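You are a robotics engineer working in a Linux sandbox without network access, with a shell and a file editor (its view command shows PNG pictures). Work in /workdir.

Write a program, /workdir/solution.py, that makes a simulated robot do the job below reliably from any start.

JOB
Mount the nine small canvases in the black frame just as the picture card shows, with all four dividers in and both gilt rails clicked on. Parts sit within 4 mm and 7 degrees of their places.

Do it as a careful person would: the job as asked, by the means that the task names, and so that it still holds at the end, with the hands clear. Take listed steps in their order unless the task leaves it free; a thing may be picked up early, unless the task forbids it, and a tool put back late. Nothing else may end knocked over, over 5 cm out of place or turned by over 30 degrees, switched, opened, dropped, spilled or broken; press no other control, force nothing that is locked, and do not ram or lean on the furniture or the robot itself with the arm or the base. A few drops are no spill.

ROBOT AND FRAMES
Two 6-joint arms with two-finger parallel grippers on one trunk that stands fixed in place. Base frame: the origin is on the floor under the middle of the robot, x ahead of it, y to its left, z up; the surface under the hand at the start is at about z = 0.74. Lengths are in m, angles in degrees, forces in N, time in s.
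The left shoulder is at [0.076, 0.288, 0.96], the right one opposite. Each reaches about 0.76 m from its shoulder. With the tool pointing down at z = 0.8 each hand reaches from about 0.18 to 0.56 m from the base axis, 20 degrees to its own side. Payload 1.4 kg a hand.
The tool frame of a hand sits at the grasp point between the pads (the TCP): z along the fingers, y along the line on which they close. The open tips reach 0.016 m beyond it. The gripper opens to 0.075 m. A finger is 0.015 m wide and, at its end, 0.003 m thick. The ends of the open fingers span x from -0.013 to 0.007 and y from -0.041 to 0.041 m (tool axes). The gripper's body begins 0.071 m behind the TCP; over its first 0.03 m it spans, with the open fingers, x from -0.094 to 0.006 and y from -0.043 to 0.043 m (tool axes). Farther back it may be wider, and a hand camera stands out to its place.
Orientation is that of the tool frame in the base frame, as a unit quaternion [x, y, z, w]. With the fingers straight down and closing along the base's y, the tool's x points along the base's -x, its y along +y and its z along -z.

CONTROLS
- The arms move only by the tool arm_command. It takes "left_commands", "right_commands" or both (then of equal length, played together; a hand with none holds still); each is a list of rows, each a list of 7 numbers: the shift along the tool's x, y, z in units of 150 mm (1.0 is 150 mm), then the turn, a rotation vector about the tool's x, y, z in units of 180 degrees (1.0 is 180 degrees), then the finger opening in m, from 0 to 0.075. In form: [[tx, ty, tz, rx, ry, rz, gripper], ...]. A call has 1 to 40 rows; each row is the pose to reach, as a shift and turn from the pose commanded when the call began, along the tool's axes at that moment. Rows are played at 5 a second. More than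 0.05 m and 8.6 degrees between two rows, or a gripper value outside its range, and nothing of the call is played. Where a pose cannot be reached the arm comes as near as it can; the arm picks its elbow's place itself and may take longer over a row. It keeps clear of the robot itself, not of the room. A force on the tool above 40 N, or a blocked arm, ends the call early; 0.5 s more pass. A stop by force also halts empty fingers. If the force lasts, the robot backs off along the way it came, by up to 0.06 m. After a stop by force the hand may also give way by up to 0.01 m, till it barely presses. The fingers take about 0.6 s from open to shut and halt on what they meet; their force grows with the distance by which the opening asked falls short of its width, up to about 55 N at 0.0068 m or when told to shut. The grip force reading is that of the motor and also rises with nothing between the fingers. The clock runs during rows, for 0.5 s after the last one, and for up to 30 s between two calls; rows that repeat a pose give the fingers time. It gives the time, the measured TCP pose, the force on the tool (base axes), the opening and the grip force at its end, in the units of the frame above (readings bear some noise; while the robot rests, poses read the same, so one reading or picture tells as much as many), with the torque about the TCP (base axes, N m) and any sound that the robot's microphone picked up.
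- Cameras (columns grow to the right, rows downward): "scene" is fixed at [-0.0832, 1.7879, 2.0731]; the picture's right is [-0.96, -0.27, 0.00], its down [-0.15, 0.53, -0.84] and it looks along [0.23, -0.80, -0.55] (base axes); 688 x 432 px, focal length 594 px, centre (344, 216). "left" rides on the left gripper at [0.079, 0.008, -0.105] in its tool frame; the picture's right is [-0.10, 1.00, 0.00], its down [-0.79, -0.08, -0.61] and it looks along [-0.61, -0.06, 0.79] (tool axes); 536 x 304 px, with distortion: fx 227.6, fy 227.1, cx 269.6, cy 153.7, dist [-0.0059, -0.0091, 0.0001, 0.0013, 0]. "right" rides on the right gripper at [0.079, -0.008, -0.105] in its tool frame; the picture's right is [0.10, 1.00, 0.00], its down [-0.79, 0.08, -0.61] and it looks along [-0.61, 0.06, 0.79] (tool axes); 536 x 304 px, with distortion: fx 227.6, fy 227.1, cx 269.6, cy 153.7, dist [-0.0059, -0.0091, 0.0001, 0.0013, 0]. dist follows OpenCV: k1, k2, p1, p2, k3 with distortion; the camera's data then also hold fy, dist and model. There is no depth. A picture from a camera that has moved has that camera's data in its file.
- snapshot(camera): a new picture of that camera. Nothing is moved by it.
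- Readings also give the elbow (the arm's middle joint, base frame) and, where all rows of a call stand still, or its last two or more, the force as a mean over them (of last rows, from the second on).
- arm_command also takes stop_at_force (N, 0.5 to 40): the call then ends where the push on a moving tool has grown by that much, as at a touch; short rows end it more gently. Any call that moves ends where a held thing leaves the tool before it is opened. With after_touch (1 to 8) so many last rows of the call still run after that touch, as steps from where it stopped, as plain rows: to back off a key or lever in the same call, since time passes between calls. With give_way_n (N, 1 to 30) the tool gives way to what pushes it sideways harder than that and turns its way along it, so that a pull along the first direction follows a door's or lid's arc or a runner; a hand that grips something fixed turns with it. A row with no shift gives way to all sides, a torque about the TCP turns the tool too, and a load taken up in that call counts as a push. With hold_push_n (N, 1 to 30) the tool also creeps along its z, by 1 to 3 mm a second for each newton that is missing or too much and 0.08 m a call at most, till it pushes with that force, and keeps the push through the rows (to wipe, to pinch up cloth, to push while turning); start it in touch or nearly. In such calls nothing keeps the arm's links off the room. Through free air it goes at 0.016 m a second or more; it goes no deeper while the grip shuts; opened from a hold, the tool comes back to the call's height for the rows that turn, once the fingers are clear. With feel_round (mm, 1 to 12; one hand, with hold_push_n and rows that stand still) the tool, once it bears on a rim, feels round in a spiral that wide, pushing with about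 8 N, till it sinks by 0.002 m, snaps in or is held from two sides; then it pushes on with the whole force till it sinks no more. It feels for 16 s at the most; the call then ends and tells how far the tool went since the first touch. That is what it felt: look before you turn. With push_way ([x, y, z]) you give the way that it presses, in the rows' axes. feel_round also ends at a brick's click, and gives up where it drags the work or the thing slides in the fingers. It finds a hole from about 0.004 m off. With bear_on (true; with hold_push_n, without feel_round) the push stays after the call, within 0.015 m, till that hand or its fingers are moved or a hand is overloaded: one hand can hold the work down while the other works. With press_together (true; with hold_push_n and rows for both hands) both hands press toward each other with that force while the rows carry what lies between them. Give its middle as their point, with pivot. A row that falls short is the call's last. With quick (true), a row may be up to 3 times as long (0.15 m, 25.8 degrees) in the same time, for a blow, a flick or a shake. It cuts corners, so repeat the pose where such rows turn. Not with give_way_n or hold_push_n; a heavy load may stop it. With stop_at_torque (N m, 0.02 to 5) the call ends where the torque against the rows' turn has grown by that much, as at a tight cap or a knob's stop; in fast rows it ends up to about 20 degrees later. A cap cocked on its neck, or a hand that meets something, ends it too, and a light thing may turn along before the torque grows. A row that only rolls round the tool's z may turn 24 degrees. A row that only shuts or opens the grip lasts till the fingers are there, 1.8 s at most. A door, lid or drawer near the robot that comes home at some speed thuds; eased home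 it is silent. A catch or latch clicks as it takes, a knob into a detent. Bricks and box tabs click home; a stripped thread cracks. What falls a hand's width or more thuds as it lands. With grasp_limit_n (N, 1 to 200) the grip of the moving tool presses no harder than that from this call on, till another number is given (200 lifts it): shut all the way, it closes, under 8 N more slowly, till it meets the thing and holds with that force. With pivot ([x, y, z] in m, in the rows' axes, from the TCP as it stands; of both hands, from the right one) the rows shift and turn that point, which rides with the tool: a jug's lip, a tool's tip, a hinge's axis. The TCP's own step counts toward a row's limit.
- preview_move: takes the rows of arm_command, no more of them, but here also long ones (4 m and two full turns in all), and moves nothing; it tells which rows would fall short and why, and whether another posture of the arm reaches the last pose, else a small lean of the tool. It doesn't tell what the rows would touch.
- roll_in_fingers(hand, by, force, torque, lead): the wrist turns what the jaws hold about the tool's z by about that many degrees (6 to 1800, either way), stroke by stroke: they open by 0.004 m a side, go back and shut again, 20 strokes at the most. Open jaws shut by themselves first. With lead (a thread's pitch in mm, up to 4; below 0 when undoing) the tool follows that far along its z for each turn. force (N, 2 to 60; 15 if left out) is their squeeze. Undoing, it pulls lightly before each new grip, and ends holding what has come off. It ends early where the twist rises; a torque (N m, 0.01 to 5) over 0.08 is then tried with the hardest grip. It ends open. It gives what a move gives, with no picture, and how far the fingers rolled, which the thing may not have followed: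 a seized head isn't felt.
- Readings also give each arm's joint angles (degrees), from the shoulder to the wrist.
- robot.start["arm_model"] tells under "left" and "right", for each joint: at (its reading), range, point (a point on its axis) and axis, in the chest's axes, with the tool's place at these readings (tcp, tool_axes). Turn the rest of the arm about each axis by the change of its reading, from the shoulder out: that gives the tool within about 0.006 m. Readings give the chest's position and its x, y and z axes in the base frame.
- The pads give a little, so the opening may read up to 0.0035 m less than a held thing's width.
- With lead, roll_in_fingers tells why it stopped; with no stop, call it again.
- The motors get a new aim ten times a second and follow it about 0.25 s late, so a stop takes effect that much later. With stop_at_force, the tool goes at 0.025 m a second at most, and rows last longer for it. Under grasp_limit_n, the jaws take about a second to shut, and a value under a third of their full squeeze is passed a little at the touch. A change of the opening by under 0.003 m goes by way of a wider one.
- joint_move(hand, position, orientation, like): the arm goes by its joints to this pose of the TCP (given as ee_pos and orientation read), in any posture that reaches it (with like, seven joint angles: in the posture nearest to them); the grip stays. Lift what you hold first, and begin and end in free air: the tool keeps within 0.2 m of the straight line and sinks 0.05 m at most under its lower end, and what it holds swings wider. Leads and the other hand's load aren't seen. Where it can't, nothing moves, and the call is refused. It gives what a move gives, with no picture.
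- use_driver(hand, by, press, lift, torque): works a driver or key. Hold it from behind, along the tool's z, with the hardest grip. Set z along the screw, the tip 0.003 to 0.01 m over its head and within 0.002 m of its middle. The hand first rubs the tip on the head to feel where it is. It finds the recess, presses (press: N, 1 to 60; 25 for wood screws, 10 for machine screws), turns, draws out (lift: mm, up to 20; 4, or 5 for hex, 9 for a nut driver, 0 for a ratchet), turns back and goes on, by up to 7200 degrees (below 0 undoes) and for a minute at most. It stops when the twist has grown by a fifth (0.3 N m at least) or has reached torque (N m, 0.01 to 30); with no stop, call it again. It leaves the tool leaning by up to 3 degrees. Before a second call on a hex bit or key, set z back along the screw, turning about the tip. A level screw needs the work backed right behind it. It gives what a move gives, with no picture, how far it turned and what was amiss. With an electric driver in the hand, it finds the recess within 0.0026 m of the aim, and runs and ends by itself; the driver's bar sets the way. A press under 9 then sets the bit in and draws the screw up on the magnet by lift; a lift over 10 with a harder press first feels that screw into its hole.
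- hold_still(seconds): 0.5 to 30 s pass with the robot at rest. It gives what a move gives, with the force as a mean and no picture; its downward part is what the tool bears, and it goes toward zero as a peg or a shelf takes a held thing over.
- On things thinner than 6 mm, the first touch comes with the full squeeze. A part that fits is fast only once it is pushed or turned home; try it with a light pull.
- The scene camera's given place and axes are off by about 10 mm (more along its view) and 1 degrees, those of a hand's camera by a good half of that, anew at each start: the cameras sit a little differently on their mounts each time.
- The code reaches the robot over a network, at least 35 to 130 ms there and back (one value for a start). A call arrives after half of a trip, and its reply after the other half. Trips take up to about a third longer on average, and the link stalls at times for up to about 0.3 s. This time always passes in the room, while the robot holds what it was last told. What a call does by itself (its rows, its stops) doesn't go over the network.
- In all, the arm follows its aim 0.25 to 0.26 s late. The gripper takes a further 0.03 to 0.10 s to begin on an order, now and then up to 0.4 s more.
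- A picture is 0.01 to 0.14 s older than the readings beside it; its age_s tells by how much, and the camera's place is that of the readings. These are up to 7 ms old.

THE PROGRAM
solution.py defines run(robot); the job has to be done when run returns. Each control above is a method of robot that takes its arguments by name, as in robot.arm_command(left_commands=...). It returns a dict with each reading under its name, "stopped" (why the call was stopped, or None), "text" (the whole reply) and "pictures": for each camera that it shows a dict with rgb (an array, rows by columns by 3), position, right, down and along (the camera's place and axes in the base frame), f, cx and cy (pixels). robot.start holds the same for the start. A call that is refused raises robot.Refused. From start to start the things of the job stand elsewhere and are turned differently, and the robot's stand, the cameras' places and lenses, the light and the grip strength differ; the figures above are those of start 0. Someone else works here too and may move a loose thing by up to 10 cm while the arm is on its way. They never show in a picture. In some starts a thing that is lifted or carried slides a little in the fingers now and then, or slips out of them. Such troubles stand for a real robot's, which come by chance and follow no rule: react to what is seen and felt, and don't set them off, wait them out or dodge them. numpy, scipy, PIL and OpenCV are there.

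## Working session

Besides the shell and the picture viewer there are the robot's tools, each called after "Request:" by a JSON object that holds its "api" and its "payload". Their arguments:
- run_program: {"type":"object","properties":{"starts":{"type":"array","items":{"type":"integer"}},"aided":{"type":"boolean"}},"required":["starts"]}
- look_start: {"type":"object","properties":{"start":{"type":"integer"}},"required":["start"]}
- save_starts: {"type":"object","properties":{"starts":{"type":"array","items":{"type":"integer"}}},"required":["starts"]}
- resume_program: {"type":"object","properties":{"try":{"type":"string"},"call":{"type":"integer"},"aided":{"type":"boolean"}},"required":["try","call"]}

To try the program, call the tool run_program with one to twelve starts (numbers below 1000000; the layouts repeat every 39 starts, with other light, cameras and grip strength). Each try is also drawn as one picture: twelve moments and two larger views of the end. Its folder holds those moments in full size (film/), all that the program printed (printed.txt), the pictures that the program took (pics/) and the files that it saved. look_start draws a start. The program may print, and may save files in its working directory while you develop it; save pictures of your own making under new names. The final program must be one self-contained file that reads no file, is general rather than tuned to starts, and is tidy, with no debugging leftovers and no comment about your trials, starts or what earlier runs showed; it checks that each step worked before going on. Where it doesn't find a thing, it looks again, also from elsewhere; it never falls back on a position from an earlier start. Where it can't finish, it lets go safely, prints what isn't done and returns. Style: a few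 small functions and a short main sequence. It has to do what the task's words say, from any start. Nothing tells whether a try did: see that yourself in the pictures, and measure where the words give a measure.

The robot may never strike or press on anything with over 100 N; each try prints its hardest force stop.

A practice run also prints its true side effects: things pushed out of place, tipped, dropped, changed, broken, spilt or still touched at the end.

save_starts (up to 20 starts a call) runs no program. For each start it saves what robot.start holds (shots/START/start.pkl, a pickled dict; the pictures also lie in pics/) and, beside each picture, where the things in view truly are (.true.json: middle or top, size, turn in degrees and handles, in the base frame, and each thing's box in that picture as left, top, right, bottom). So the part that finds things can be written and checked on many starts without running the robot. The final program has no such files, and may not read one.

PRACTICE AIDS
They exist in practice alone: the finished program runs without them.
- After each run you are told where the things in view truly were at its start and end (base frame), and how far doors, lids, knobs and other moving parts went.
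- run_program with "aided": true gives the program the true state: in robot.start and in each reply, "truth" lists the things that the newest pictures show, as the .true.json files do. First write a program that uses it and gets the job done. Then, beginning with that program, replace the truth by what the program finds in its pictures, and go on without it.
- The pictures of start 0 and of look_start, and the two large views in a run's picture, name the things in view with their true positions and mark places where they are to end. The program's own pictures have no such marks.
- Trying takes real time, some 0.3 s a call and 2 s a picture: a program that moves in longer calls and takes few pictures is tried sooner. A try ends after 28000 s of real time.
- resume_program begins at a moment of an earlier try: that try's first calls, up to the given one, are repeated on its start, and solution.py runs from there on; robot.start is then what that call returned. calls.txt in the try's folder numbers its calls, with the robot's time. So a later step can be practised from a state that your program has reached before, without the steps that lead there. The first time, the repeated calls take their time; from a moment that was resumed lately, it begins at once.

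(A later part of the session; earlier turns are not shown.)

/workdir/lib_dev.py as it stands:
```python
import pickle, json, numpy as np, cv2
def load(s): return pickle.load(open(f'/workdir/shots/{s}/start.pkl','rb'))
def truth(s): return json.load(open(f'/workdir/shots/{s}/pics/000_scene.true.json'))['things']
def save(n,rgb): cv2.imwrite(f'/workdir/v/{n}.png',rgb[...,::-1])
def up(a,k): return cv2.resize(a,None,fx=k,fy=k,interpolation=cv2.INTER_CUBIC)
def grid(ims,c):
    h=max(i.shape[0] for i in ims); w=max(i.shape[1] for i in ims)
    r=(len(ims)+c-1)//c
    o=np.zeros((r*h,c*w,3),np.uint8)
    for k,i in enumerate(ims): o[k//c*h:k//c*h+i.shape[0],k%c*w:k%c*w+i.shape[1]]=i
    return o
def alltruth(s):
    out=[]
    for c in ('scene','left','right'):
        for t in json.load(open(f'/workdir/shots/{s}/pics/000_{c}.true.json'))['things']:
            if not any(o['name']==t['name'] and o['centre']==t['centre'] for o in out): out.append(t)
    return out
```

Request:
{"api": "run_program", "payload": {"starts": [0,5,11,23,18,37], "aided": true}}

```text
start 0: the program ran to its end; ended at 99 s after 70 calls; force stops 0; side effects: none; picture: runs/005_start0/film.png
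truly, at the start (base frame, m): floater frame middle [0.464, -0.027, 0.751], turned -89.0 degrees; short divider middle [0.474, 0.272, 0.757], turned -90.0 degrees; long divider middle [0.474, 0.228, 0.757], turned -90.0 degrees; short divider middle [0.474, 0.184, 0.757], turned -90.0 degrees; long divider middle [0.474, 0.14, 0.757], turned -90.0 degrees; moon canvas middle [0.566, -0.335, 0.751], turned 4.0 degrees; cloud canvas middle [0.334, -0.335, 0.751], turned -126.0 degrees; bird canvas middle [0.547, -0.226, 0.751], turned 84.0 degrees; mountain canvas middle [0.694, -0.394, 0.751], turned -90.0 degrees; sun canvas middle [0.359, -0.222, 0.751], turned -156.0 degrees; lake canvas middle [0.597, -0.46, 0.751], turned -175.0 degrees; tree canvas middle [0.46, -0.473, 0.751], turned -71.0 degrees; field canvas middle [0.446, -0.248, 0.751], turned 35.0 degrees; gilt rail middle [0.385, 0.329, 0.747], turned -87.0 degrees; gilt rail middle [0.591, 0.388, 0.747], turned -136.0 degrees; rimmed roller middle [0.46, -0.61, 0.767], turned -90.0 degrees
truly, at the end (base frame, m): floater frame middle [0.464, -0.027, 0.751], turned -89.0 degrees; short divider middle [0.474, 0.272, 0.757], turned -90.0 degrees; long divider middle [0.474, 0.228, 0.757], turned -90.0 degrees; short divider middle [0.474, 0.184, 0.757], turned -90.0 degrees; long divider middle [0.474, 0.14, 0.757], turned -90.0 degrees; moon canvas middle [0.566, -0.335, 0.751], turned 4.0 degrees; cloud canvas middle [0.334, -0.335, 0.751], turned -126.0 degrees; bird canvas middle [0.547, -0.226, 0.751], turned 84.0 degrees; mountain canvas middle [0.694, -0.394, 0.751], turned -90.0 degrees; sun canvas middle [0.359, -0.222, 0.751], turned -156.0 degrees; barn canvas middle [0.745, -0.273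, 0.751], turned 155.0 degrees; lake canvas middle [0.597, -0.46, 0.751], turned -175.0 degrees; tree canvas middle [0.46, -0.473, 0.751], turned -71.0 degrees; field canvas middle [0.446, -0.248, 0.751], turned 35.0 degrees; gilt rail middle [0.385, 0.329, 0.747], turned -87.0 degrees; gilt rail middle [0.591, 0.388, 0.747], turned -136.0 degrees
 err [0.7 0.2 2.2] [0.11 0.   0.23] None [44.8, 46.4, 0.0, 55.1, 78.5, 89.9, 44.6]
left err [-0.3 -2.4  4.6] [ 0.23 -0.23 -0.  ] None [43.4, 52.1, 0.0, 60.1, 67.5, 89.9, 43.4]
left err [-2.6  0.6  1.5] [-0.23  0.34  0.  ] None [41.8, 59.4, 0.0, 58.8, 62.2, 90.0, 41.8]
left err [-0.9  0.5 -3.3] [-0.46  0.57 -0.11] None [31.5, 50.9, 0.0, 76.2, 53.6, 90.1, 31.6]
time_s: 72.8
left_ee_pos: [0.4048, -0.0637, 0.7942]
left_orientation: [0.002, 1.0, -0.003, 0.003]
left_contact_force: [-2.6, 3.3, 1.5]
left_torque: [-0.05, -0.06, -0.07]
left_finger_gap: 0.0
left_grip_force: 42.5
left_joint angles: [43.1, 80.4, 0.0, 16.4, 82.8, 89.9, 42.9]
left_elbow: [0.265, 0.109,
left err [ 0.8 53.3  4.2] [ 0.34 -0.34  0.23] None [43.1, 80.4, 0.0, 16.4, 82.8, 89.9, 42.9]
time_s: 75.1
left_ee_pos: [0.4895, -0.0255, 0.7824]
left_orientation: [-0.001, 0.986, 0.004, 0.165]
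left_contact_force: [2.2, -1.5, -1.2]
left_mean force: [2.27, -2.5, -0.73]
left_torque: [-0.02, 0.02, 0.03]
left_finger_gap: 0.0
left_grip_force: 42.4
left_joint angles: [38.1, 66.4, 0.0, 46.5, 52.2, 
left err [-4.5  1.5 -7.6] [-0.47  1.   -0.03] None [38.1, 66.4, 0.0, 46.5, 52.2, 101.9, 36.7]
left err [-0.5  1.  -0.8] [-0.11 -0.17  0.03] None [53.3, 35.4, 0.0, 103.9, 17.9, 117.5, 47.5]
left err [ 0.6 -0.9  4.4] [-0.89 -0.24 -0.16] None [35.9, 59.1, 0.0, 54.0, 66.1, 90.3, -53.9]
left err [ 1.9  2.3 -2.8] [ 0.06  0.41 -0.67] None [38.4, 53.0, 0.0, 55.8, 71.3, 90.4, -90.8]
time_s: 86.3
left_ee_pos: [0.4662, -0.0078, 0.8137]
left_orientation: [0.778, 0.629, 0.004, 0.005]
left_contact_force: [2.3, -2.1, -0.5]
left_torque: [0.02, 0.02, 0.02]
left_finger_gap: 0.0
left_grip_force: 42.4
left_joint angles: [41.6, 76.8, 0.0, 19.3, 83.2, 90.3, -60.5]
left_elbow: [0.267, 0.116,
left err [ 2.2 19.2 23.7] [-0.73 -0.08 12.09] None [41.6, 76.8, 0.0, 19.3, 83.2, 90.3, -60.5]
left err [-0.7 -0.4 -2.4] [-0.02  0.26  0.18] None [36.0, 53.8, 0.0, 65.7, 60.8, 90.0, -9.2]
left err [0.4 0.3 1.9] [ 0.15 -0.06  0.08] None [41.9, 68.2, 0.0, 36.9, 74.8, 90.1, 86.8]
time_s: 95.2
left_ee_pos: [0.4483, -0.078, 0.8112]
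left_orientation: [-0.545, 0.839, -0.002, 0.0]
left_contact_force: [0.2, -0.8, 1.4]
left_torque: [0.0, 0.02, -0.05]
left_finger_gap: 0.0
left_grip_force: 42.7
left_joint angles: [39.7, 76.6, 0.0, 20.3, 82.9, 89.9, 105.7]
left_elbow: [0.2729, 0.1231,
left err [-15.7  -1.    1.2] [0.18 0.14 8.99] None [39.7, 76.6, 0.0, 20.3, 82.9, 89.9, 105.7]
left err [ 0.8 -0.7 -5.2] [-0.34  0.34 -0.8 ] None [44.8, 47.1, 0.0, 55.4, 77.9, 89.9, 45.6]

start 5: the program ran to its end; ended at 94 s after 70 calls; force stops 0; side effects: none; picture: runs/005_start5/film.png
truly, at the start (base frame, m): floater frame middle [0.368, -0.053, 0.751], turned -91.0 degrees; short divider middle [0.407, 0.258, 0.757], turned -83.0 degrees; long divider middle [0.413, 0.214, 0.757], turned -83.0 degrees; short divider middle [0.418, 0.17, 0.757], turned -83.0 degrees; long divider middle [0.424, 0.127, 0.757], turned -83.0 degrees; moon canvas middle [0.403, -0.494, 0.751], turned 6.0 degrees; cloud canvas middle [0.219, -0.409, 0.751], turned -52.0 degrees; bird canvas middle [0.348, -0.412, 0.751], turned 106.0 degrees; mountain canvas middle [0.55, -0.194, 0.751], turned 1.0 degrees; sun canvas middle [0.55, -0.318, 0.751], turned 140.0 degrees; barn canvas middle [0.367, -0.317, 0.751], turned -26.0 degrees; lake canvas middle [0.676, -0.416, 0.751], turned 97.0 degrees; tree canvas middle [0.452, -0.27, 0.751], turned 78.0 degrees; field canvas middle [0.271, -0.322, 0.751], turned -40.0 degrees; gilt rail middle [0.335, 0.343, 0.747], turned -85.0 degrees; gilt rail middle [0.436, 0.447, 0.747], turned 101.0 degrees
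truly, at the end (base frame, m): floater frame middle [0.306, -0.079, 0.751], turned -95.0 degrees; short divider middle [0.407, 0.258, 0.757], turned -83.0 degrees; long divider middle [0.413, 0.214, 0.757], turned -83.0 degrees; short divider middle [0.418, 0.17, 0.757], turned -83.0 degrees; long divider middle [0.424, 0.127, 0.757], turned -83.0 degrees; moon canvas middle [0.403, -0.494, 0.751], turned 6.0 degrees; cloud canvas middle [0.219, -0.409, 0.751], turned -52.0 degrees; bird canvas middle [0.348, -0.412, 0.751], turned 106.0 degrees; mountain canvas middle [0.55, -0.194, 0.751], turned 1.0 degrees; sun canvas middle [0.55, -0.318, 0.751], turned 140.0 degrees; barn canvas middle [0.367, -0.317, 0.751], turned -26.0 degrees; lake canvas middle [0.676, -0.416, 0.751], turned 97.0 degrees; tree canvas middle [0.452, -0.27, 0.751], turned 78.0 degrees; field canvas middle [0.271, -0.322, 0.751], turned -40.0 degrees; gilt rail middle [0.335, 0.343, 0.747], turned -85.0 degrees; gilt rail middle [0.436, 0.447, 0.747], turned 101.0 degrees
[-1.   0.5 -0.9] [ 0.23 -0.11  0.11] None [56.8, 34.6, 0.0, 75.5, 69.7, 90.0, 56.7]
left err [ 0.  -2.6  3. ] [ 0.57 -0.46  0.11] None [54.7, 40.9, 0.0, 80.4, 58.1, 90.0, 54.6]
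left err [-0.3 -1.7  2.2] [ 0.23 -0.23  0.11] None [52.5, 47.9, 0.0, 80.4, 51.5, 90.0, 52.5]
left err [-2.4  1.5 -2.7] [-0.34  0.11  0.  ] None [42.1, 38.0, 0.0, 99.7, 42.7, 90.1, 42.1]
time_s: 68.9
left_ee_pos: [0.3096, -0.1455, 0.7992]
left_orientation: [0.001, 1.0, -0.009, 0.006]
left_contact_force: [-4.8, 7.7, 1.9]
left_mean force: [-4.39, 7.34, 0.79]
left_torque: [-0.09, -0.05, -0.03]
left_finger_gap: 0.0
left_grip_force: 44.8
left_joint angles: [56.6, 76.6, 0.0, 22.9, 79.3, 9
left err [ 1.6 -2.5  9.2] [ 1.03 -0.69  0.11] None [56.6, 76.6, 0.0, 22.9, 79.3, 90.0, 56.5]
time_s: 71.3
left_ee_pos: [0.3937, -0.0506, 0.7779]
left_orientation: [0.001, 0.987, 0.012, 0.163]
left_contact_force: [1.9, -3.0, -1.4]
left_mean force: [3.57, -5.22, -1.89]
left_torque: [0.0, 0.04, 0.04]
left_finger_gap: 0.0
left_grip_force: 45.0
left_joint angles: [47.7, 53.1, 0.0, 73.2, 41.9, 10
left err [ -4.3   2.4 -12.1] [-1.33  1.24  0.35] None [47.7, 53.1, 0.0, 73.2, 41.9, 104.7, 46.2]
time_s: 72.7
left_ee_pos: [0.3142, -0.0509, 0.793]
left_orientation: [0.0, 0.967, 0.003, 0.254]
left_contact_force: [1.9, -4.0, -1.0]
left_torque: [0.05, 0.05, 0.02]
left_finger_gap: 0.0
left_grip_force: 45.5
left_joint angles: [59.1, 37.3, 0.0, 100.0, 26.9, 115.1, 55.6]
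left_elbow: [0.1519, 0.146, 
left err [46.2  2.1 -7. ] [-0.33  5.57  0.1 ] None [59.1, 37.3, 0.0, 100.0, 26.9, 115.1, 55.6]
left err [ 0.  -2.3  2.9] [-0.73 -0.57  0.16] None [46.1, 44.8, 0.0, 80.8, 53.6, 90.1, -44.1]
left err [ 0.7  1.  -1.5] [ 0.11  0.3  -0.31] None [49.4, 39.2, 0.0, 79.7, 61.2, 90.2, -80.4]
left err [ 3.8 -0.6  4. ] [-0.57 -0.57  0.16] None [52.0, 62.4, 0.0, 52.3, 64.5, 90.2, -38.1]
left err [-0.7 -1.5 -1.3] [-0.36  0.03  0.28] None [46.8, 41.0, 0.0, 88.6, 50.3, 90.3, 1.5]
left err [ 2.  -1.9  4.5] [0.72 0.05 0.23] None [52.1, 51.9, 0.0, 67.5, 59.9, 90.1, 96.9]
time_s: 90.5
left_ee_pos: [0.3588, -0.1049, 0.8149]
left_orientation: [-0.561, 0.828, -0.006, 0.002]
left_contact_force: [-2.4, 1.8, -0.1]
left_torque: [-0.01, -0.01, -0.02]
left_finger_gap: 0.0
left_grip_force: 45.1
left_joint angles: [49.2, 54.0, 0.0, 63.6, 61.7, 90.1, 117.4]
left_elbow: [0.2131, 
left err [-9.2 -1.9  4.9] [0.69 0.24 6.76] None [49.2, 54.0, 0.0, 63.6, 61.7, 90.1, 117.4]
left err [ 1.4  0.1 -4.2] [-0.57  0.46 -0.8 ] None [56.4, 35.9, 0.0, 74.3, 70.6, 89.9, 57.2]

start 11: the program ran to its end; ended at 99 s after 70 calls; force stops 0; side effects: none; picture: runs/005_start11/film.png
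truly, at the start (base frame, m): floater frame middle [0.438, 0.015, 0.751], turned -90.0 degrees; short divider middle [0.447, 0.309, 0.757], turned -93.0 degrees; long divider middle [0.445, 0.265, 0.757], turned -93.0 degrees; short divider middle [0.443, 0.221, 0.757], turned -93.0 degrees; long divider middle [0.441, 0.177, 0.757], turned -93.0 degrees; moon canvas middle [0.517, -0.295, 0.751], turned 144.0 degrees; cloud canvas middle [0.374, -0.306, 0.751], turned -20.0 degrees; bird canvas middle [0.261, -0.01, 0.751], turned 101.0 degrees; mountain canvas middle [0.494, -0.414, 0.751], turned 161.0 degrees; sun canvas middle [0.265, -0.295, 0.751], turned 19.0 degrees; barn canvas middle [0.399, -0.179, 0.751], turned 109.0 degrees; lake canvas middle [0.637, -0.338, 0.751], turned -133.0 degrees; tree canvas middle [0.541, -0.186, 0.751], turned 5.0 degrees; field canvas middle [0.305, -0.158, 0.751], turned -48.0 degrees; gilt rail middle [0.393, 0.378, 0.747], turned -89.0 degrees; gilt rail middle [0.523, 0.428, 0.747], turned 87.0 degrees
truly, at the end (base frame, m): floater frame middle [0.438, 0.015, 0.751], turned -90.0 degrees; short divider middle [0.447, 0.309, 0.757], turned -93.0 degrees; long divider middle [0.445, 0.265, 0.757], turned -93.0 degrees; short divider middle [0.443, 0.221, 0.757], turned -93.0 degrees; long divider middle [0.441, 0.177, 0.757], turned -93.0 degrees; moon canvas middle [0.517, -0.295, 0.751], turned 144.0 degrees; cloud canvas middle [0.374, -0.306, 0.751], turned -20.0 degrees; bird canvas middle [0.261, -0.01, 0.751], turned 101.0 degrees; mountain canvas middle [0.494, -0.414, 0.751], turned 161.0 degrees; sun canvas middle [0.265, -0.295, 0.751], turned 19.0 degrees; barn canvas middle [0.399, -0.179, 0.751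], turned 109.0 degrees; lake canvas middle [0.637, -0.338, 0.751], turned -133.0 degrees; tree canvas middle [0.541, -0.186, 0.751], turned 5.0 degrees; field canvas middle [0.305, -0.158, 0.751], turned -48.0 degrees; gilt rail middle [0.393, 0.378, 0.747], turned -89.0 degrees; gilt rail middle [0.523, 0.428, 0.747], turned 87.0 degrees
right err [-0.2 -4.1 -0.2] [ 1.    0.42 -0.29] None [38.6, 57.2, 0.0, 62.8, 45.1, 102.9, 36.8]
right err [-1.6 -3.4 -2. ] [ 1.14  1.17 -0.96] None [55.1, 32.0, 0.0, 109.4, 18.7, 117.9, 49.5]
right err [-2.3 -2.   1.1] [-0.24  0.73  0.32] None [36.6, 51.9, 0.0, 68.6, 60.2, 90.4, -53.2]
right err [-1.  -2.2 -4.5] [-1.5   0.57  0.41] None [39.6, 46.2, 0.0, 68.4, 67.0, 90.5, -90.0]
right err [-1.4 -3.2 -1.8] [-0.32  0.97 -0.  ] None [43.5, 71.4, 0.0, 36.1, 73.4, 90.5, -46.4]
right err [-4.4 -3.4 -1.6] [ 0.47  1.56 -0.18] None [36.8, 47.0, 0.0, 78.3, 56.1, 90.6, -8.3]
right err [ 0.3 -4.7  0.2] [ 0.95 -0.39  0.18] None [42.6, 58.0, 0.0, 56.9, 66.1, 90.5, 87.7]
right err [-2.  -1.9 -0.6] [ 0.52 -0.83 -0.11] None [39.8, 63.2, 0.0, 47.0, 70.5, 90.6, 114.6]
right err [-0.1 -2.  -3.8] [1.26 0.57 0.34] None [46.2, 39.7, 0.0, 67.9, 73.7, 90.5, 46.5]
right err [-1.9 -0.7  5.8] [1.38 0.34 0.11] None [-9.4, 3.7, 0.0, 106.4, 70.1, 91.4, -9.3]
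left err [-0.7  0.4  0.1] [0.57 0.11 0.11] None [43.2, 32.7, 0.0, 78.2, 68.7, 89.5, 43.1]
left err [-0.5  0.4  0.2] [0.57 0.11 0.11] None [43.2, 32.7, 0.0, 78.2, 68.6, 89.5, 43.0]
left err [-0.5  0.4  0.2] [0.57 0.11 0.11] None [43.1, 32.7, 0.0, 78.2, 68.6, 89.5, 43.0]
left err [-0.5  0.4  0.2] [0.57 0.11 0.11] None [43.1, 32.7, 0.0, 78.2, 68.6, 89.5, 43.0]
left err [ 0.  -2.6  2.2] [ 0.69 -0.11 -0.  ] None [41.6, 40.1, 0.0, 82.0, 57.4, 89.5, 41.6]
left err [-2.7 -1.   0.8] [ 0.46  0.23 -0.  ] None [40.0, 47.6, 0.0, 81.3, 51.0, 89.6, 40.0]
left err [-1.1 -0.9 -4.1] [0.   0.57 0.  ] None [28.4, 42.0, 0.0, 93.0, 45.5, 89.8, 28.4]
left err [ 1.2 -0.3  0.8] [0.8  0.   0.23] None [45.8, 70.3, 0.0, 37.6, 71.5, 89.5, 45.6]
left err [-1.1 -0.2 -2.4] [-0.15  0.42 -0.21] None [36.0, 52.6, 0.0, 72.2, 39.3, 101.5, 34.6]
left err [-0.4  1.3 -1.1] [-0.04  0.45  0.25] None [52.3, 27.2, 0.0, 117.7, 12.3, 116.7, 46.6]
left err [-0.5 -0.9  1.7] [-0.24 -0.4  -0.08] None [33.5, 47.3, 0.0, 76.5, 55.8, 89.8, -56.5]
left err [ 2.   0.5 -2.1] [ 0.05 -0.1  -0.41] None [36.2, 40.8, 0.0, 77.1, 62.3, 89.9, -93.4]
left err [1.5 0.6 3.1] [-0.08 -0.41  0.16] None [40.8, 61.9, 0.0, 53.4, 64.3, 89.8, -49.4]
left err [-0.8 -0.5 -2.2] [0.07 0.47 0.28] None [33.5, 43.4, 0.0, 84.7, 52.2, 90.0, -11.8]
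left err [0.9 1.6 2.3] [ 0.36  0.03 -0.03] None [40.0, 51.5, 0.0, 68.8, 59.3, 90.0, 84.9]
left err [-1.6 -0.6  1.5] [0.43 0.19 0.44] None [37.1, 55.9, 0.0, 60.7, 62.9, 90.0, 111.7]
left err [ 2.4 -0.7 -1.4] [-0.    0.11 -0.34] None [43.2, 34.0, 0.0, 76.6, 69.5, 89.9, 43.6]

start 23: the program ran to its end; ended at 92 s after 70 calls; force stops 0; side effects: none; picture: runs/005_start23/film.png
truly, at the start (base frame, m): floater frame middle [0.388, -0.085, 0.751], turned -90.0 degrees; short divider middle [0.383, 0.218, 0.757], turned -91.0 degrees; long divider middle [0.382, 0.174, 0.757], turned -91.0 degrees; short divider middle [0.381, 0.13, 0.757], turned -91.0 degrees; long divider middle [0.38, 0.086, 0.757], turned -91.0 degrees; moon canvas middle [0.608, -0.274, 0.751], turned 115.0 degrees; cloud canvas middle [0.266, -0.512, 0.751], turned 58.0 degrees; bird canvas middle [0.4, -0.255, 0.751], turned 71.0 degrees; mountain canvas middle [0.47, -0.498, 0.751], turned -155.0 degrees; sun canvas middle [0.298, -0.27, 0.751], turned 18.0 degrees; barn canvas middle [0.406, -0.402, 0.751], turned -173.0 degrees; lake canvas middle [0.213, -0.305, 0.751], turned -142.0 degrees; tree canvas middle [0.513, -0.307, 0.751], turned 153.0 degrees; field canvas middle [0.212, -0.201, 0.751], turned -126.0 degrees; gilt rail middle [0.369, 0.275, 0.747], turned -89.0 degrees; gilt rail middle [0.536, 0.375, 0.747], turned -104.0 degrees
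truly, at the end (base frame, m): floater frame middle [0.388, -0.085, 0.751], turned -90.0 degrees; short divider middle [0.383, 0.218, 0.757], turned -91.0 degrees; long divider middle [0.382, 0.174, 0.757], turned -91.0 degrees; short divider middle [0.381, 0.13, 0.757], turned -91.0 degrees; long divider middle [0.38, 0.086, 0.757], turned -91.0 degrees; moon canvas middle [0.608, -0.274, 0.751], turned 115.0 degrees; cloud canvas middle [0.266, -0.512, 0.751], turned 58.0 degrees; bird canvas middle [0.4, -0.255, 0.751], turned 71.0 degrees; mountain canvas middle [0.47, -0.498, 0.751], turned -155.0 degrees; sun canvas middle [0.298, -0.27, 0.751], turned 18.0 degrees; barn canvas middle [0.406, -0.402, 0.751], turned -173.0 degrees; lake canvas middle [0.213, -0.305, 0.751], turned -142.0 degrees; tree canvas middle [0.513, -0.307, 0.751], turned 153.0 degrees; field canvas middle [0.212, -0.201, 0.751], turned -126.0 degrees; gilt rail middle [0.369, 0.275, 0.747], turned -89.0 degrees; gilt rail middle [0.536, 0.375, 0.747], turned -104.0 degrees
23 -0.11] None [43.6, 45.2, 0.0, 86.6, 48.6, 90.1, 43.7]
time_s: 67.8
left_ee_pos: [0.3305, -0.1326, 0.7917]
left_orientation: [0.0, 1.0, -0.008, 0.005]
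left_contact_force: [2.6, -3.0, 0.3]
left_torque: [-0.03, 0.01, -0.03]
left_finger_gap: 0.0
left_grip_force: 38.7
left_joint angles: [54.0, 79.1, 0.0, 19.5, 80.4, 90.0, 54.0]
left_elbow: [0.2241, 0.074, 1
left err [ 2.5 42.4  1.7] [ 0.92 -0.57 -0.  ] None [54.0, 79.1, 0.0, 19.5, 80.4, 90.0, 54.0]
time_s: 70.0
left_ee_pos: [0.4112, -0.082, 0.7841]
left_orientation: [-0.001, 0.986, 0.009, 0.166]
left_contact_force: [1.5, -1.9, -1.2]
left_mean force: [2.0, -2.44, -0.5]
left_torque: [-0.01, 0.0, 0.01]
left_finger_gap: 0.0
left_grip_force: 38.1
left_joint angles: [48.7, 61.4, 0.0, 55.7, 50.8, 104
left err [-6.8  3.  -5.9] [-1.04  0.89  0.07] None [48.7, 61.4, 0.0, 55.7, 50.8, 104.9, 47.1]
time_s: 71.6
left_ee_pos: [0.3155, -0.0838, 0.7969]
left_orientation: [0.003, 0.962, 0.002, 0.273]
left_contact_force: [0.6, -0.8, -2.0]
left_torque: [-0.04, 0.03, -0.05]
left_finger_gap: 0.0
left_grip_force: 38.5
left_joint angles: [61.9, 41.8, 0.0, 91.5, 30.6, 117.7, 57.5]
left_elbow: [0.152, 0.12
left err [27.5  1.2 -3.1] [-0.12  3.31  0.4 ] None [61.9, 41.8, 0.0, 91.5, 30.6, 117.7, 57.5]
left err [-0.4 -1.4  5.7] [-0.81 -0.49 -0.16] None [47.0, 53.2, 0.0, 64.8, 61.1, 90.3, -42.8]
left err [ 0.5  1.3 -0.7] [-0.25  0.26 -0.57] None [50.1, 48.1, 0.0, 64.0, 67.6, 90.3, -79.4]
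time_s: 80.2
left_ee_pos: [0.389, -0.0775, 0.8032]
left_orientation: [0.733, 0.68, 0.001, 0.007]
left_contact_force: [-0.9, 0.8, 1.2]
left_torque: [-0.02, 0.01, 0.01]
left_finger_gap: 0.0
left_grip_force: 39.1
left_joint angles: [52.4, 79.2, 0.0, 16.7, 83.3, 90.3, -41.9]
left_elbow: [0.2308, 0.079, 
left err [ 1.   7.5 13.2] [-0.65 -0.49  4.3 ] None [52.4, 79.2, 0.0, 16.7, 83.3, 90.3, -41.9]
left err [-3.1 -0.9 -4.3] [-0.27  0.85  0.03] None [47.8, 49.7, 0.0, 73.8, 57.3, 90.2, 2.7]
left err [-0.2  0.  -1.7] [ 0.04 -0.11 -0.18] None [52.6, 64.2, 0.0, 45.6, 70.3, 90.1, 97.8]
time_s: 88.9
left_ee_pos: [0.3772, -0.1347, 0.8096]
left_orientation: [-0.558, 0.83, -0.001, -0.003]
left_contact_force: [-9.4, 10.8, -0.6]
left_torque: [-0.07, -0.05, -0.03]
left_finger_gap: 0.0
left_grip_force: 38.3
left_joint angles: [49.6, 67.7, 0.0, 38.4, 73.9, 89.7, 117.5]
left_elbow: [0.231, 
left err [-10.8   0.3  -0.4] [-0.12  0.34  7.17] None [49.6, 67.7, 0.0, 38.4, 73.9, 89.7, 117.5]
left err [ 1.5 -0.5 -4.6] [-0.57  0.46 -0.57] None [56.6, 46.6, 0.0, 56.3, 77.8, 89.9, 57.2]

start 18: the program ran to its end; ended at 97 s after 70 calls; force stops 0; side effects: none; picture: runs/005_start18/film.png
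truly, at the start (base frame, m): floater frame middle [0.338, -0.042, 0.751], turned -90.0 degrees; short divider middle [0.46, 0.254, 0.757], turned -90.0 degrees; long divider middle [0.459, 0.21, 0.757], turned -90.0 degrees; short divider middle [0.459, 0.166, 0.757], turned -90.0 degrees; long divider middle [0.459, 0.122, 0.757], turned -90.0 degrees; moon canvas middle [0.459, -0.337, 0.751], turned 73.0 degrees; cloud canvas middle [0.388, -0.471, 0.751], turned -70.0 degrees; bird canvas middle [0.42, -0.239, 0.751], turned -79.0 degrees; mountain canvas middle [0.625, -0.356, 0.751], turned -30.0 degrees; sun canvas middle [0.536, -0.252, 0.751], turned 59.0 degrees; barn canvas middle [0.326, -0.267, 0.751], turned 138.0 degrees; lake canvas middle [0.302, -0.478, 0.751], turned 19.0 degrees; tree canvas middle [0.532, 0.032, 0.751], turned 89.0 degrees; field canvas middle [0.386, -0.387, 0.751], turned -90.0 degrees; gilt rail middle [0.455, 0.336, 0.747], turned -76.0 degrees; gilt rail middle [0.314, 0.432, 0.747], turned 85.0 degrees
truly, at the end (base frame, m): floater frame middle [0.338, -0.042, 0.751], turned -90.0 degrees; short divider middle [0.46, 0.254, 0.757], turned -90.0 degrees; long divider middle [0.459, 0.21, 0.757], turned -90.0 degrees; short divider middle [0.459, 0.166, 0.757], turned -90.0 degrees; long divider middle [0.459, 0.122, 0.757], turned -90.0 degrees; moon canvas middle [0.459, -0.337, 0.751], turned 73.0 degrees; cloud canvas middle [0.388, -0.471, 0.751], turned -70.0 degrees; bird canvas middle [0.42, -0.239, 0.751], turned -79.0 degrees; mountain canvas middle [0.625, -0.356, 0.751], turned -30.0 degrees; sun canvas middle [0.536, -0.252, 0.751], turned 59.0 degrees; barn canvas middle [0.326, -0.267, 0.751],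 turned 138.0 degrees; lake canvas middle [0.302, -0.478, 0.751], turned 19.0 degrees; tree canvas middle [0.532, 0.032, 0.751], turned 89.0 degrees; field canvas middle [0.386, -0.387, 0.751], turned -90.0 degrees; gilt rail middle [0.455, 0.336, 0.747], turned -76.0 degrees; gilt rail middle [0.314, 0.432, 0.747], turned 85.0 degrees
3] None [46.9, 32.2, 0.0, 102.6, 44.4, 89.9, 91.9]
right err [-1.   1.2  4.2] [-0.78  0.31 -0.27] None [42.8, 34.5, 0.0, 98.6, 46.1, 90.1, 117.5]
right err [1.4 0.9 0.9] [-0.46 -0.23  0.23] None [51.8, 13.9, 0.0, 104.8, 60.8, 89.9, 52.0]
right err [-1.4 -0.9  0. ] [ 0.34 -0.57  0.11] None [-10.1, 3.2, 0.0, 108.1, 68.1, 90.2, -10.0]
left err [-1.7 -0.1  0.3] [0.46 0.23 0.11] None [59.5, 28.7, 0.0, 84.5, 66.6, 89.6, 59.4]
left err [-1.3 -0.1  0.3] [0.46 0.23 0.11] None [59.4, 28.7, 0.0, 84.5, 66.6, 89.6, 59.3]
left err [-1.5 -0.2  0.3] [0.46 0.23 0.11] None [59.4, 28.7, 0.0, 84.5, 66.5, 89.6, 59.3]
left err [-1.6 -0.2  0.2] [0.46 0.23 0.11] None [59.5, 28.7, 0.0, 84.5, 66.5, 89.6, 59.3]
left err [-1.4 -1.7  3. ] [ 0.57  0.11 -0.  ] None [57.1, 35.2, 0.0, 90.1, 54.3, 89.6, 57.2]
left err [-0.8 -1.9  3.3] [ 0.46  0.23 -0.11] None [54.8, 42.4, 0.0, 90.1, 47.3, 89.6, 54.9]
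left err [-2.1  0.  -1.6] [-0.11  0.46 -0.11] None [44.0, 32.9, 0.0, 108.3, 39.3, 89.7, 44.1]
left err [-0.3 -0.2  2.9] [0.46 0.23 0.23] None [58.7, 63.3, 0.0, 50.9, 65.5, 89.6, 58.4]
left err [-0.3  0.1 -2.3] [-0.09  0.42  0.13] None [49.4, 45.7, 0.0, 84.8, 36.6, 104.8, 47.6]
time_s: 74.8
left_ee_pos: [0.309, -0.0419, 0.7922]
left_orientation: [0.0, 0.974, 0.002, 0.227]
left_contact_force: [0.6, -2.8, -0.3]
left_torque: [0.02, 0.04, -0.06]
left_finger_gap: 0.0
left_grip_force: 45.0
left_joint angles: [57.9, 36.3, 0.0, 101.2, 28.0, 112.1, 55.0]
left_elbow: [0.1541, 0.1511
left err [71.   0.1 -7.8] [-0.22  8.76  0.07] None [57.9, 36.3, 0.0, 101.2, 28.0, 112.1, 55.0]
left err [ 0.3 -0.5  3.7] [-0.65 -0.32 -0.32] None [47.9, 38.8, 0.0, 91.3, 49.3, 90.3, -41.9]
left err [ 0.5  1.9 -1.6] [-0.46  0.17 -0.57] None [51.5, 32.6, 0.0, 90.6, 56.4, 90.3, -78.0]
left err [ 1.8 -0.4  3.5] [-0.65 -0.49  0.16] None [54.2, 54.2, 0.0, 68.1, 56.9, 90.3, -36.0]
left err [0.2 0.5 0. ] [-0.34 -0.23  0.28] None [48.6, 35.0, 0.0, 98.6, 46.2, 90.3, 3.3]
left err [0.1 0.2 3.6] [ 0.77 -0.05  0.08] None [54.3, 45.0, 0.0, 80.4, 53.9, 90.1, 99.1]
time_s: 93.1
left_ee_pos: [0.3283, -0.091, 0.8142]
left_orientation: [-0.549, 0.836, -0.006, 0.002]
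left_contact_force: [-6.3, 6.6, 1.0]
left_torque: [-0.08, -0.07, -0.09]
left_finger_gap: 0.0
left_grip_force: 45.0
left_joint angles: [50.9, 46.8, 0.0, 77.0, 55.5, 90.1, 117.5]
left_elbow: [0.1939, 0.
left err [-9.7  1.   4.2] [0.69 0.24 8.41] None [50.9, 46.8, 0.0, 77.0, 55.5, 90.1, 117.5]
left err [ 1.7 -1.3 -2.8] [ 0.11  0.23 -0.69] None [59.2, 29.5, 0.0, 83.9, 66.6, 89.7, 59.9]

start 37: the program ran to its end; ended at 91 s after 70 calls; force stops 0; side effects: none; picture: runs/005_start37/film.png
truly, at the start (base frame, m): floater frame middle [0.388, -0.085, 0.751], turned -90.0 degrees; short divider middle [0.363, 0.21, 0.757], turned -88.0 degrees; long divider middle [0.365, 0.166, 0.757], turned -88.0 degrees; short divider middle [0.366, 0.122, 0.757], turned -88.0 degrees; long divider middle [0.367, 0.078, 0.757], turned -88.0 degrees; moon canvas middle [0.468, -0.305, 0.751], turned -48.0 degrees; cloud canvas middle [0.205, -0.31, 0.751], turned 178.0 degrees; bird canvas middle [0.363, -0.313, 0.751], turned -152.0 degrees; mountain canvas middle [0.409, -0.403, 0.751], turned 3.0 degrees; sun canvas middle [0.57, -0.12, 0.751], turned -90.0 degrees; barn canvas middle [0.535, -0.447, 0.751], turned 165.0 degrees; lake canvas middle [0.205, -0.426, 0.751], turned -28.0 degrees; tree canvas middle [0.327, -0.488, 0.751], turned -30.0 degrees; field canvas middle [0.203, -0.128, 0.751], turned 156.0 degrees; gilt rail middle [0.374, 0.258, 0.747], turned -91.0 degrees; gilt rail middle [0.307, 0.34, 0.747], turned -107.0 degrees
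truly, at the end (base frame, m): floater frame middle [0.388, -0.085, 0.751], turned -90.0 degrees; short divider middle [0.363, 0.21, 0.757], turned -88.0 degrees; long divider middle [0.365, 0.166, 0.757], turned -88.0 degrees; short divider middle [0.366, 0.122, 0.757], turned -88.0 degrees; long divider middle [0.367, 0.078, 0.757], turned -88.0 degrees; moon canvas middle [0.468, -0.305, 0.751], turned -48.0 degrees; cloud canvas middle [0.205, -0.31, 0.751], turned 178.0 degrees; bird canvas middle [0.363, -0.313, 0.751], turned -152.0 degrees; mountain canvas middle [0.409, -0.403, 0.751], turned 3.0 degrees; sun canvas middle [0.57, -0.12, 0.751], turned -90.0 degrees; barn canvas middle [0.535, -0.447, 0.751], turned 165.0 degrees; lake canvas middle [0.205, -0.426, 0.751], turned -28.0 degrees; tree canvas middle [0.327, -0.488, 0.751], turned -30.0 degrees; field canvas middle [0.203, -0.128, 0.751], turned 156.0 degrees; gilt rail middle [0.374, 0.258, 0.747], turned -91.0 degrees; gilt rail middle [0.307, 0.34, 0.747], turned -107.0 degrees
_mean force: [3.81, -4.81, -0.79]
left_torque: [-0.02, 0.01, 0.02]
left_finger_gap: 0.0
left_grip_force: 40.6
left_joint angles: [48.7, 62.9, 0.0, 53.5, 51.3,
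left err [-2.3 -0.1 -7.7] [-1.04  0.53  0.07] None [48.7, 62.9, 0.0, 53.5, 51.3, 105.2, 47.1]
time_s: 70.8
left_ee_pos: [0.3165, -0.086, 0.7957]
left_orientation: [0.003, 0.962, 0.002, 0.273]
left_contact_force: [2.1, -3.5, -0.4]
left_torque: [0.05, 0.08, -0.06]
left_finger_gap: 0.0
left_grip_force: 40.1
left_joint angles: [61.9, 42.4, 0.0, 90.6, 30.9, 117.7, 57.5]
left_elbow: [0.153, 0.1251
left err [28.5 -1.  -4.3] [-0.12  3.31  0.4 ] None [61.9, 42.4, 0.0, 90.6, 30.9, 117.7, 57.5]
left err [0.4 1.9 5.8] [-0.41 -0.24 -0.32] None [46.6, 53.3, 0.0, 64.6, 61.7, 90.2, -43.0]
left err [-1.2  2.5 -0.3] [-0.    0.   -0.57] None [50.0, 47.9, 0.0, 64.3, 67.9, 90.0, -79.5]
time_s: 79.3
left_ee_pos: [0.3896, -0.0781, 0.8055]
left_orientation: [0.727, 0.686, -0.002, 0.01]
left_contact_force: [-0.3, -0.7, 0.1]
left_torque: [0.05, 0.02, -0.01]
left_finger_gap: 0.0
left_grip_force: 40.2
left_joint angles: [52.2, 79.2, 0.0, 16.2, 83.4, 89.9, -41.1]
left_elbow: [0.231, 0.079
left err [ 1.6  6.9 15.5] [-0.65 -0.97  3.32] None [52.2, 79.2, 0.0, 16.2, 83.4, 89.9, -41.1]
time_s: 82.1
left_ee_pos: [0.3328, -0.0021, 0.803]
left_orientation: [0.384, 0.923, 0.006, -0.01]
left_contact_force: [1.7, -1.4, -0.8]
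left_mean force: [3.01, -3.49, -0.97]
left_torque: [-0.01, 0.01, -0.01]
left_finger_gap: 0.0
left_grip_force: 39.9
left_joint angles: [47.7, 49.4, 0.0, 75.2, 56.7, 
left err [-5.2  2.9 -7. ] [-0.2   1.32  0.18] None [47.7, 49.4, 0.0, 75.2, 56.7, 90.2, 2.5]
left err [ 5.1 -0.5  4.4] [ 0.62  0.01 -0.43] None [52.2, 64.2, 0.0, 44.1, 71.0, 90.1, 97.6]
time_s: 87.7
left_ee_pos: [0.3832, -0.1347, 0.8159]
left_orientation: [-0.562, 0.827, -0.006, -0.001]
left_contact_force: [6.4, -7.6, 0.0]
left_torque: [0.04, 0.09, 0.02]
left_finger_gap: 0.0
left_grip_force: 40.1
left_joint angles: [49.2, 67.9, 0.0, 36.5, 74.8, 89.8, 117.6]
left_elbow: [0.233, 0.1,
left err [-4.8  0.3  5.9] [0.48 0.51 6.6 ] None [49.2, 67.9, 0.0, 36.5, 74.8, 89.8, 117.6]
time_s: 91.1
left_ee_pos: [0.2711, -0.0866, 0.9023]
left_orientation: [-0.004, 1.0, 0.001, -0.003]
left_contact_force: [2.6, -1.4, 0.7]
left_mean force: [2.38, -2.94, 0.43]
left_torque: [-0.04, -0.01, -0.01]
left_finger_gap: 0.075
left_grip_force: 0.1
left_joint angles: [56.5, 46.6, 0.0, 57.0, 76.7,
left err [ 3.1 -1.6 -7.7] [-0.11  0.34 -0.46] None [56.5, 46.6, 0.0, 57.0, 76.7, 89.8, 57.0]
```

```bash
ls /workdir/runs
```

```text
002_start1
004_start1
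005_start0
005_start11
005_start18
005_start23
005_start37
005_start5
```

```bash
cd /workdir; cat > edges.py <<'E'
import numpy as np, cv2
from geo import *
def hit(boxes,O,D):
    """first box hit by rays O+tD; boxes (n,2,3). returns t, index, axis"""
    iD=1/np.where(np.abs(D)<1e-9,1e-9,D)
    a=(boxes[None,:,0]-O)*iD[:,None]; b=(boxes[None,:,1]-O)*iD[:,None]
    lo=np.minimum(a,b); tn=lo.max(2); tf=np.maximum(a,b).min(2)
    t=np.where((tn<=tf)&(tn>0),tn,np.inf); i=t.argmin(1); k=np.arange(len(D))
    return t[k,i],i,lo[k,i].argmax(1)
def gray(p):
    return cv2.GaussianBlur(p['rgb'].astype(np.float32).mean(2),(0,0),0.7)
def samp(img,uv):
    uv=uv.astype(np.float32); s=uv.shape[:-1]; u=uv.reshape(s[0],-1,2)
    o=cv2.remap(img,u[...,0],u[...,1],cv2.INTER_LINEAR,borderMode=cv2.BORDER_REPLICATE)
    return o.reshape(s+img.shape[2:])
E
cat > t1.py <<'E'
from lib_dev import *; from edges import *
from scipy.optimize import least_squares
import sys
L=pickle.load(open('runs/005_start23/log.pkl','rb'))
g=lambda a:(255*(a/255.)**0.5).astype(np.uint8)
save('a',grid([up(g(L[i]['s']['pictures'][L[i]['h']]['rgb']),1.6) for i in (0,1,2,3,4,5,8,9,10,12)],2))
E
python3 t1.py
```

```text
(no output)
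```

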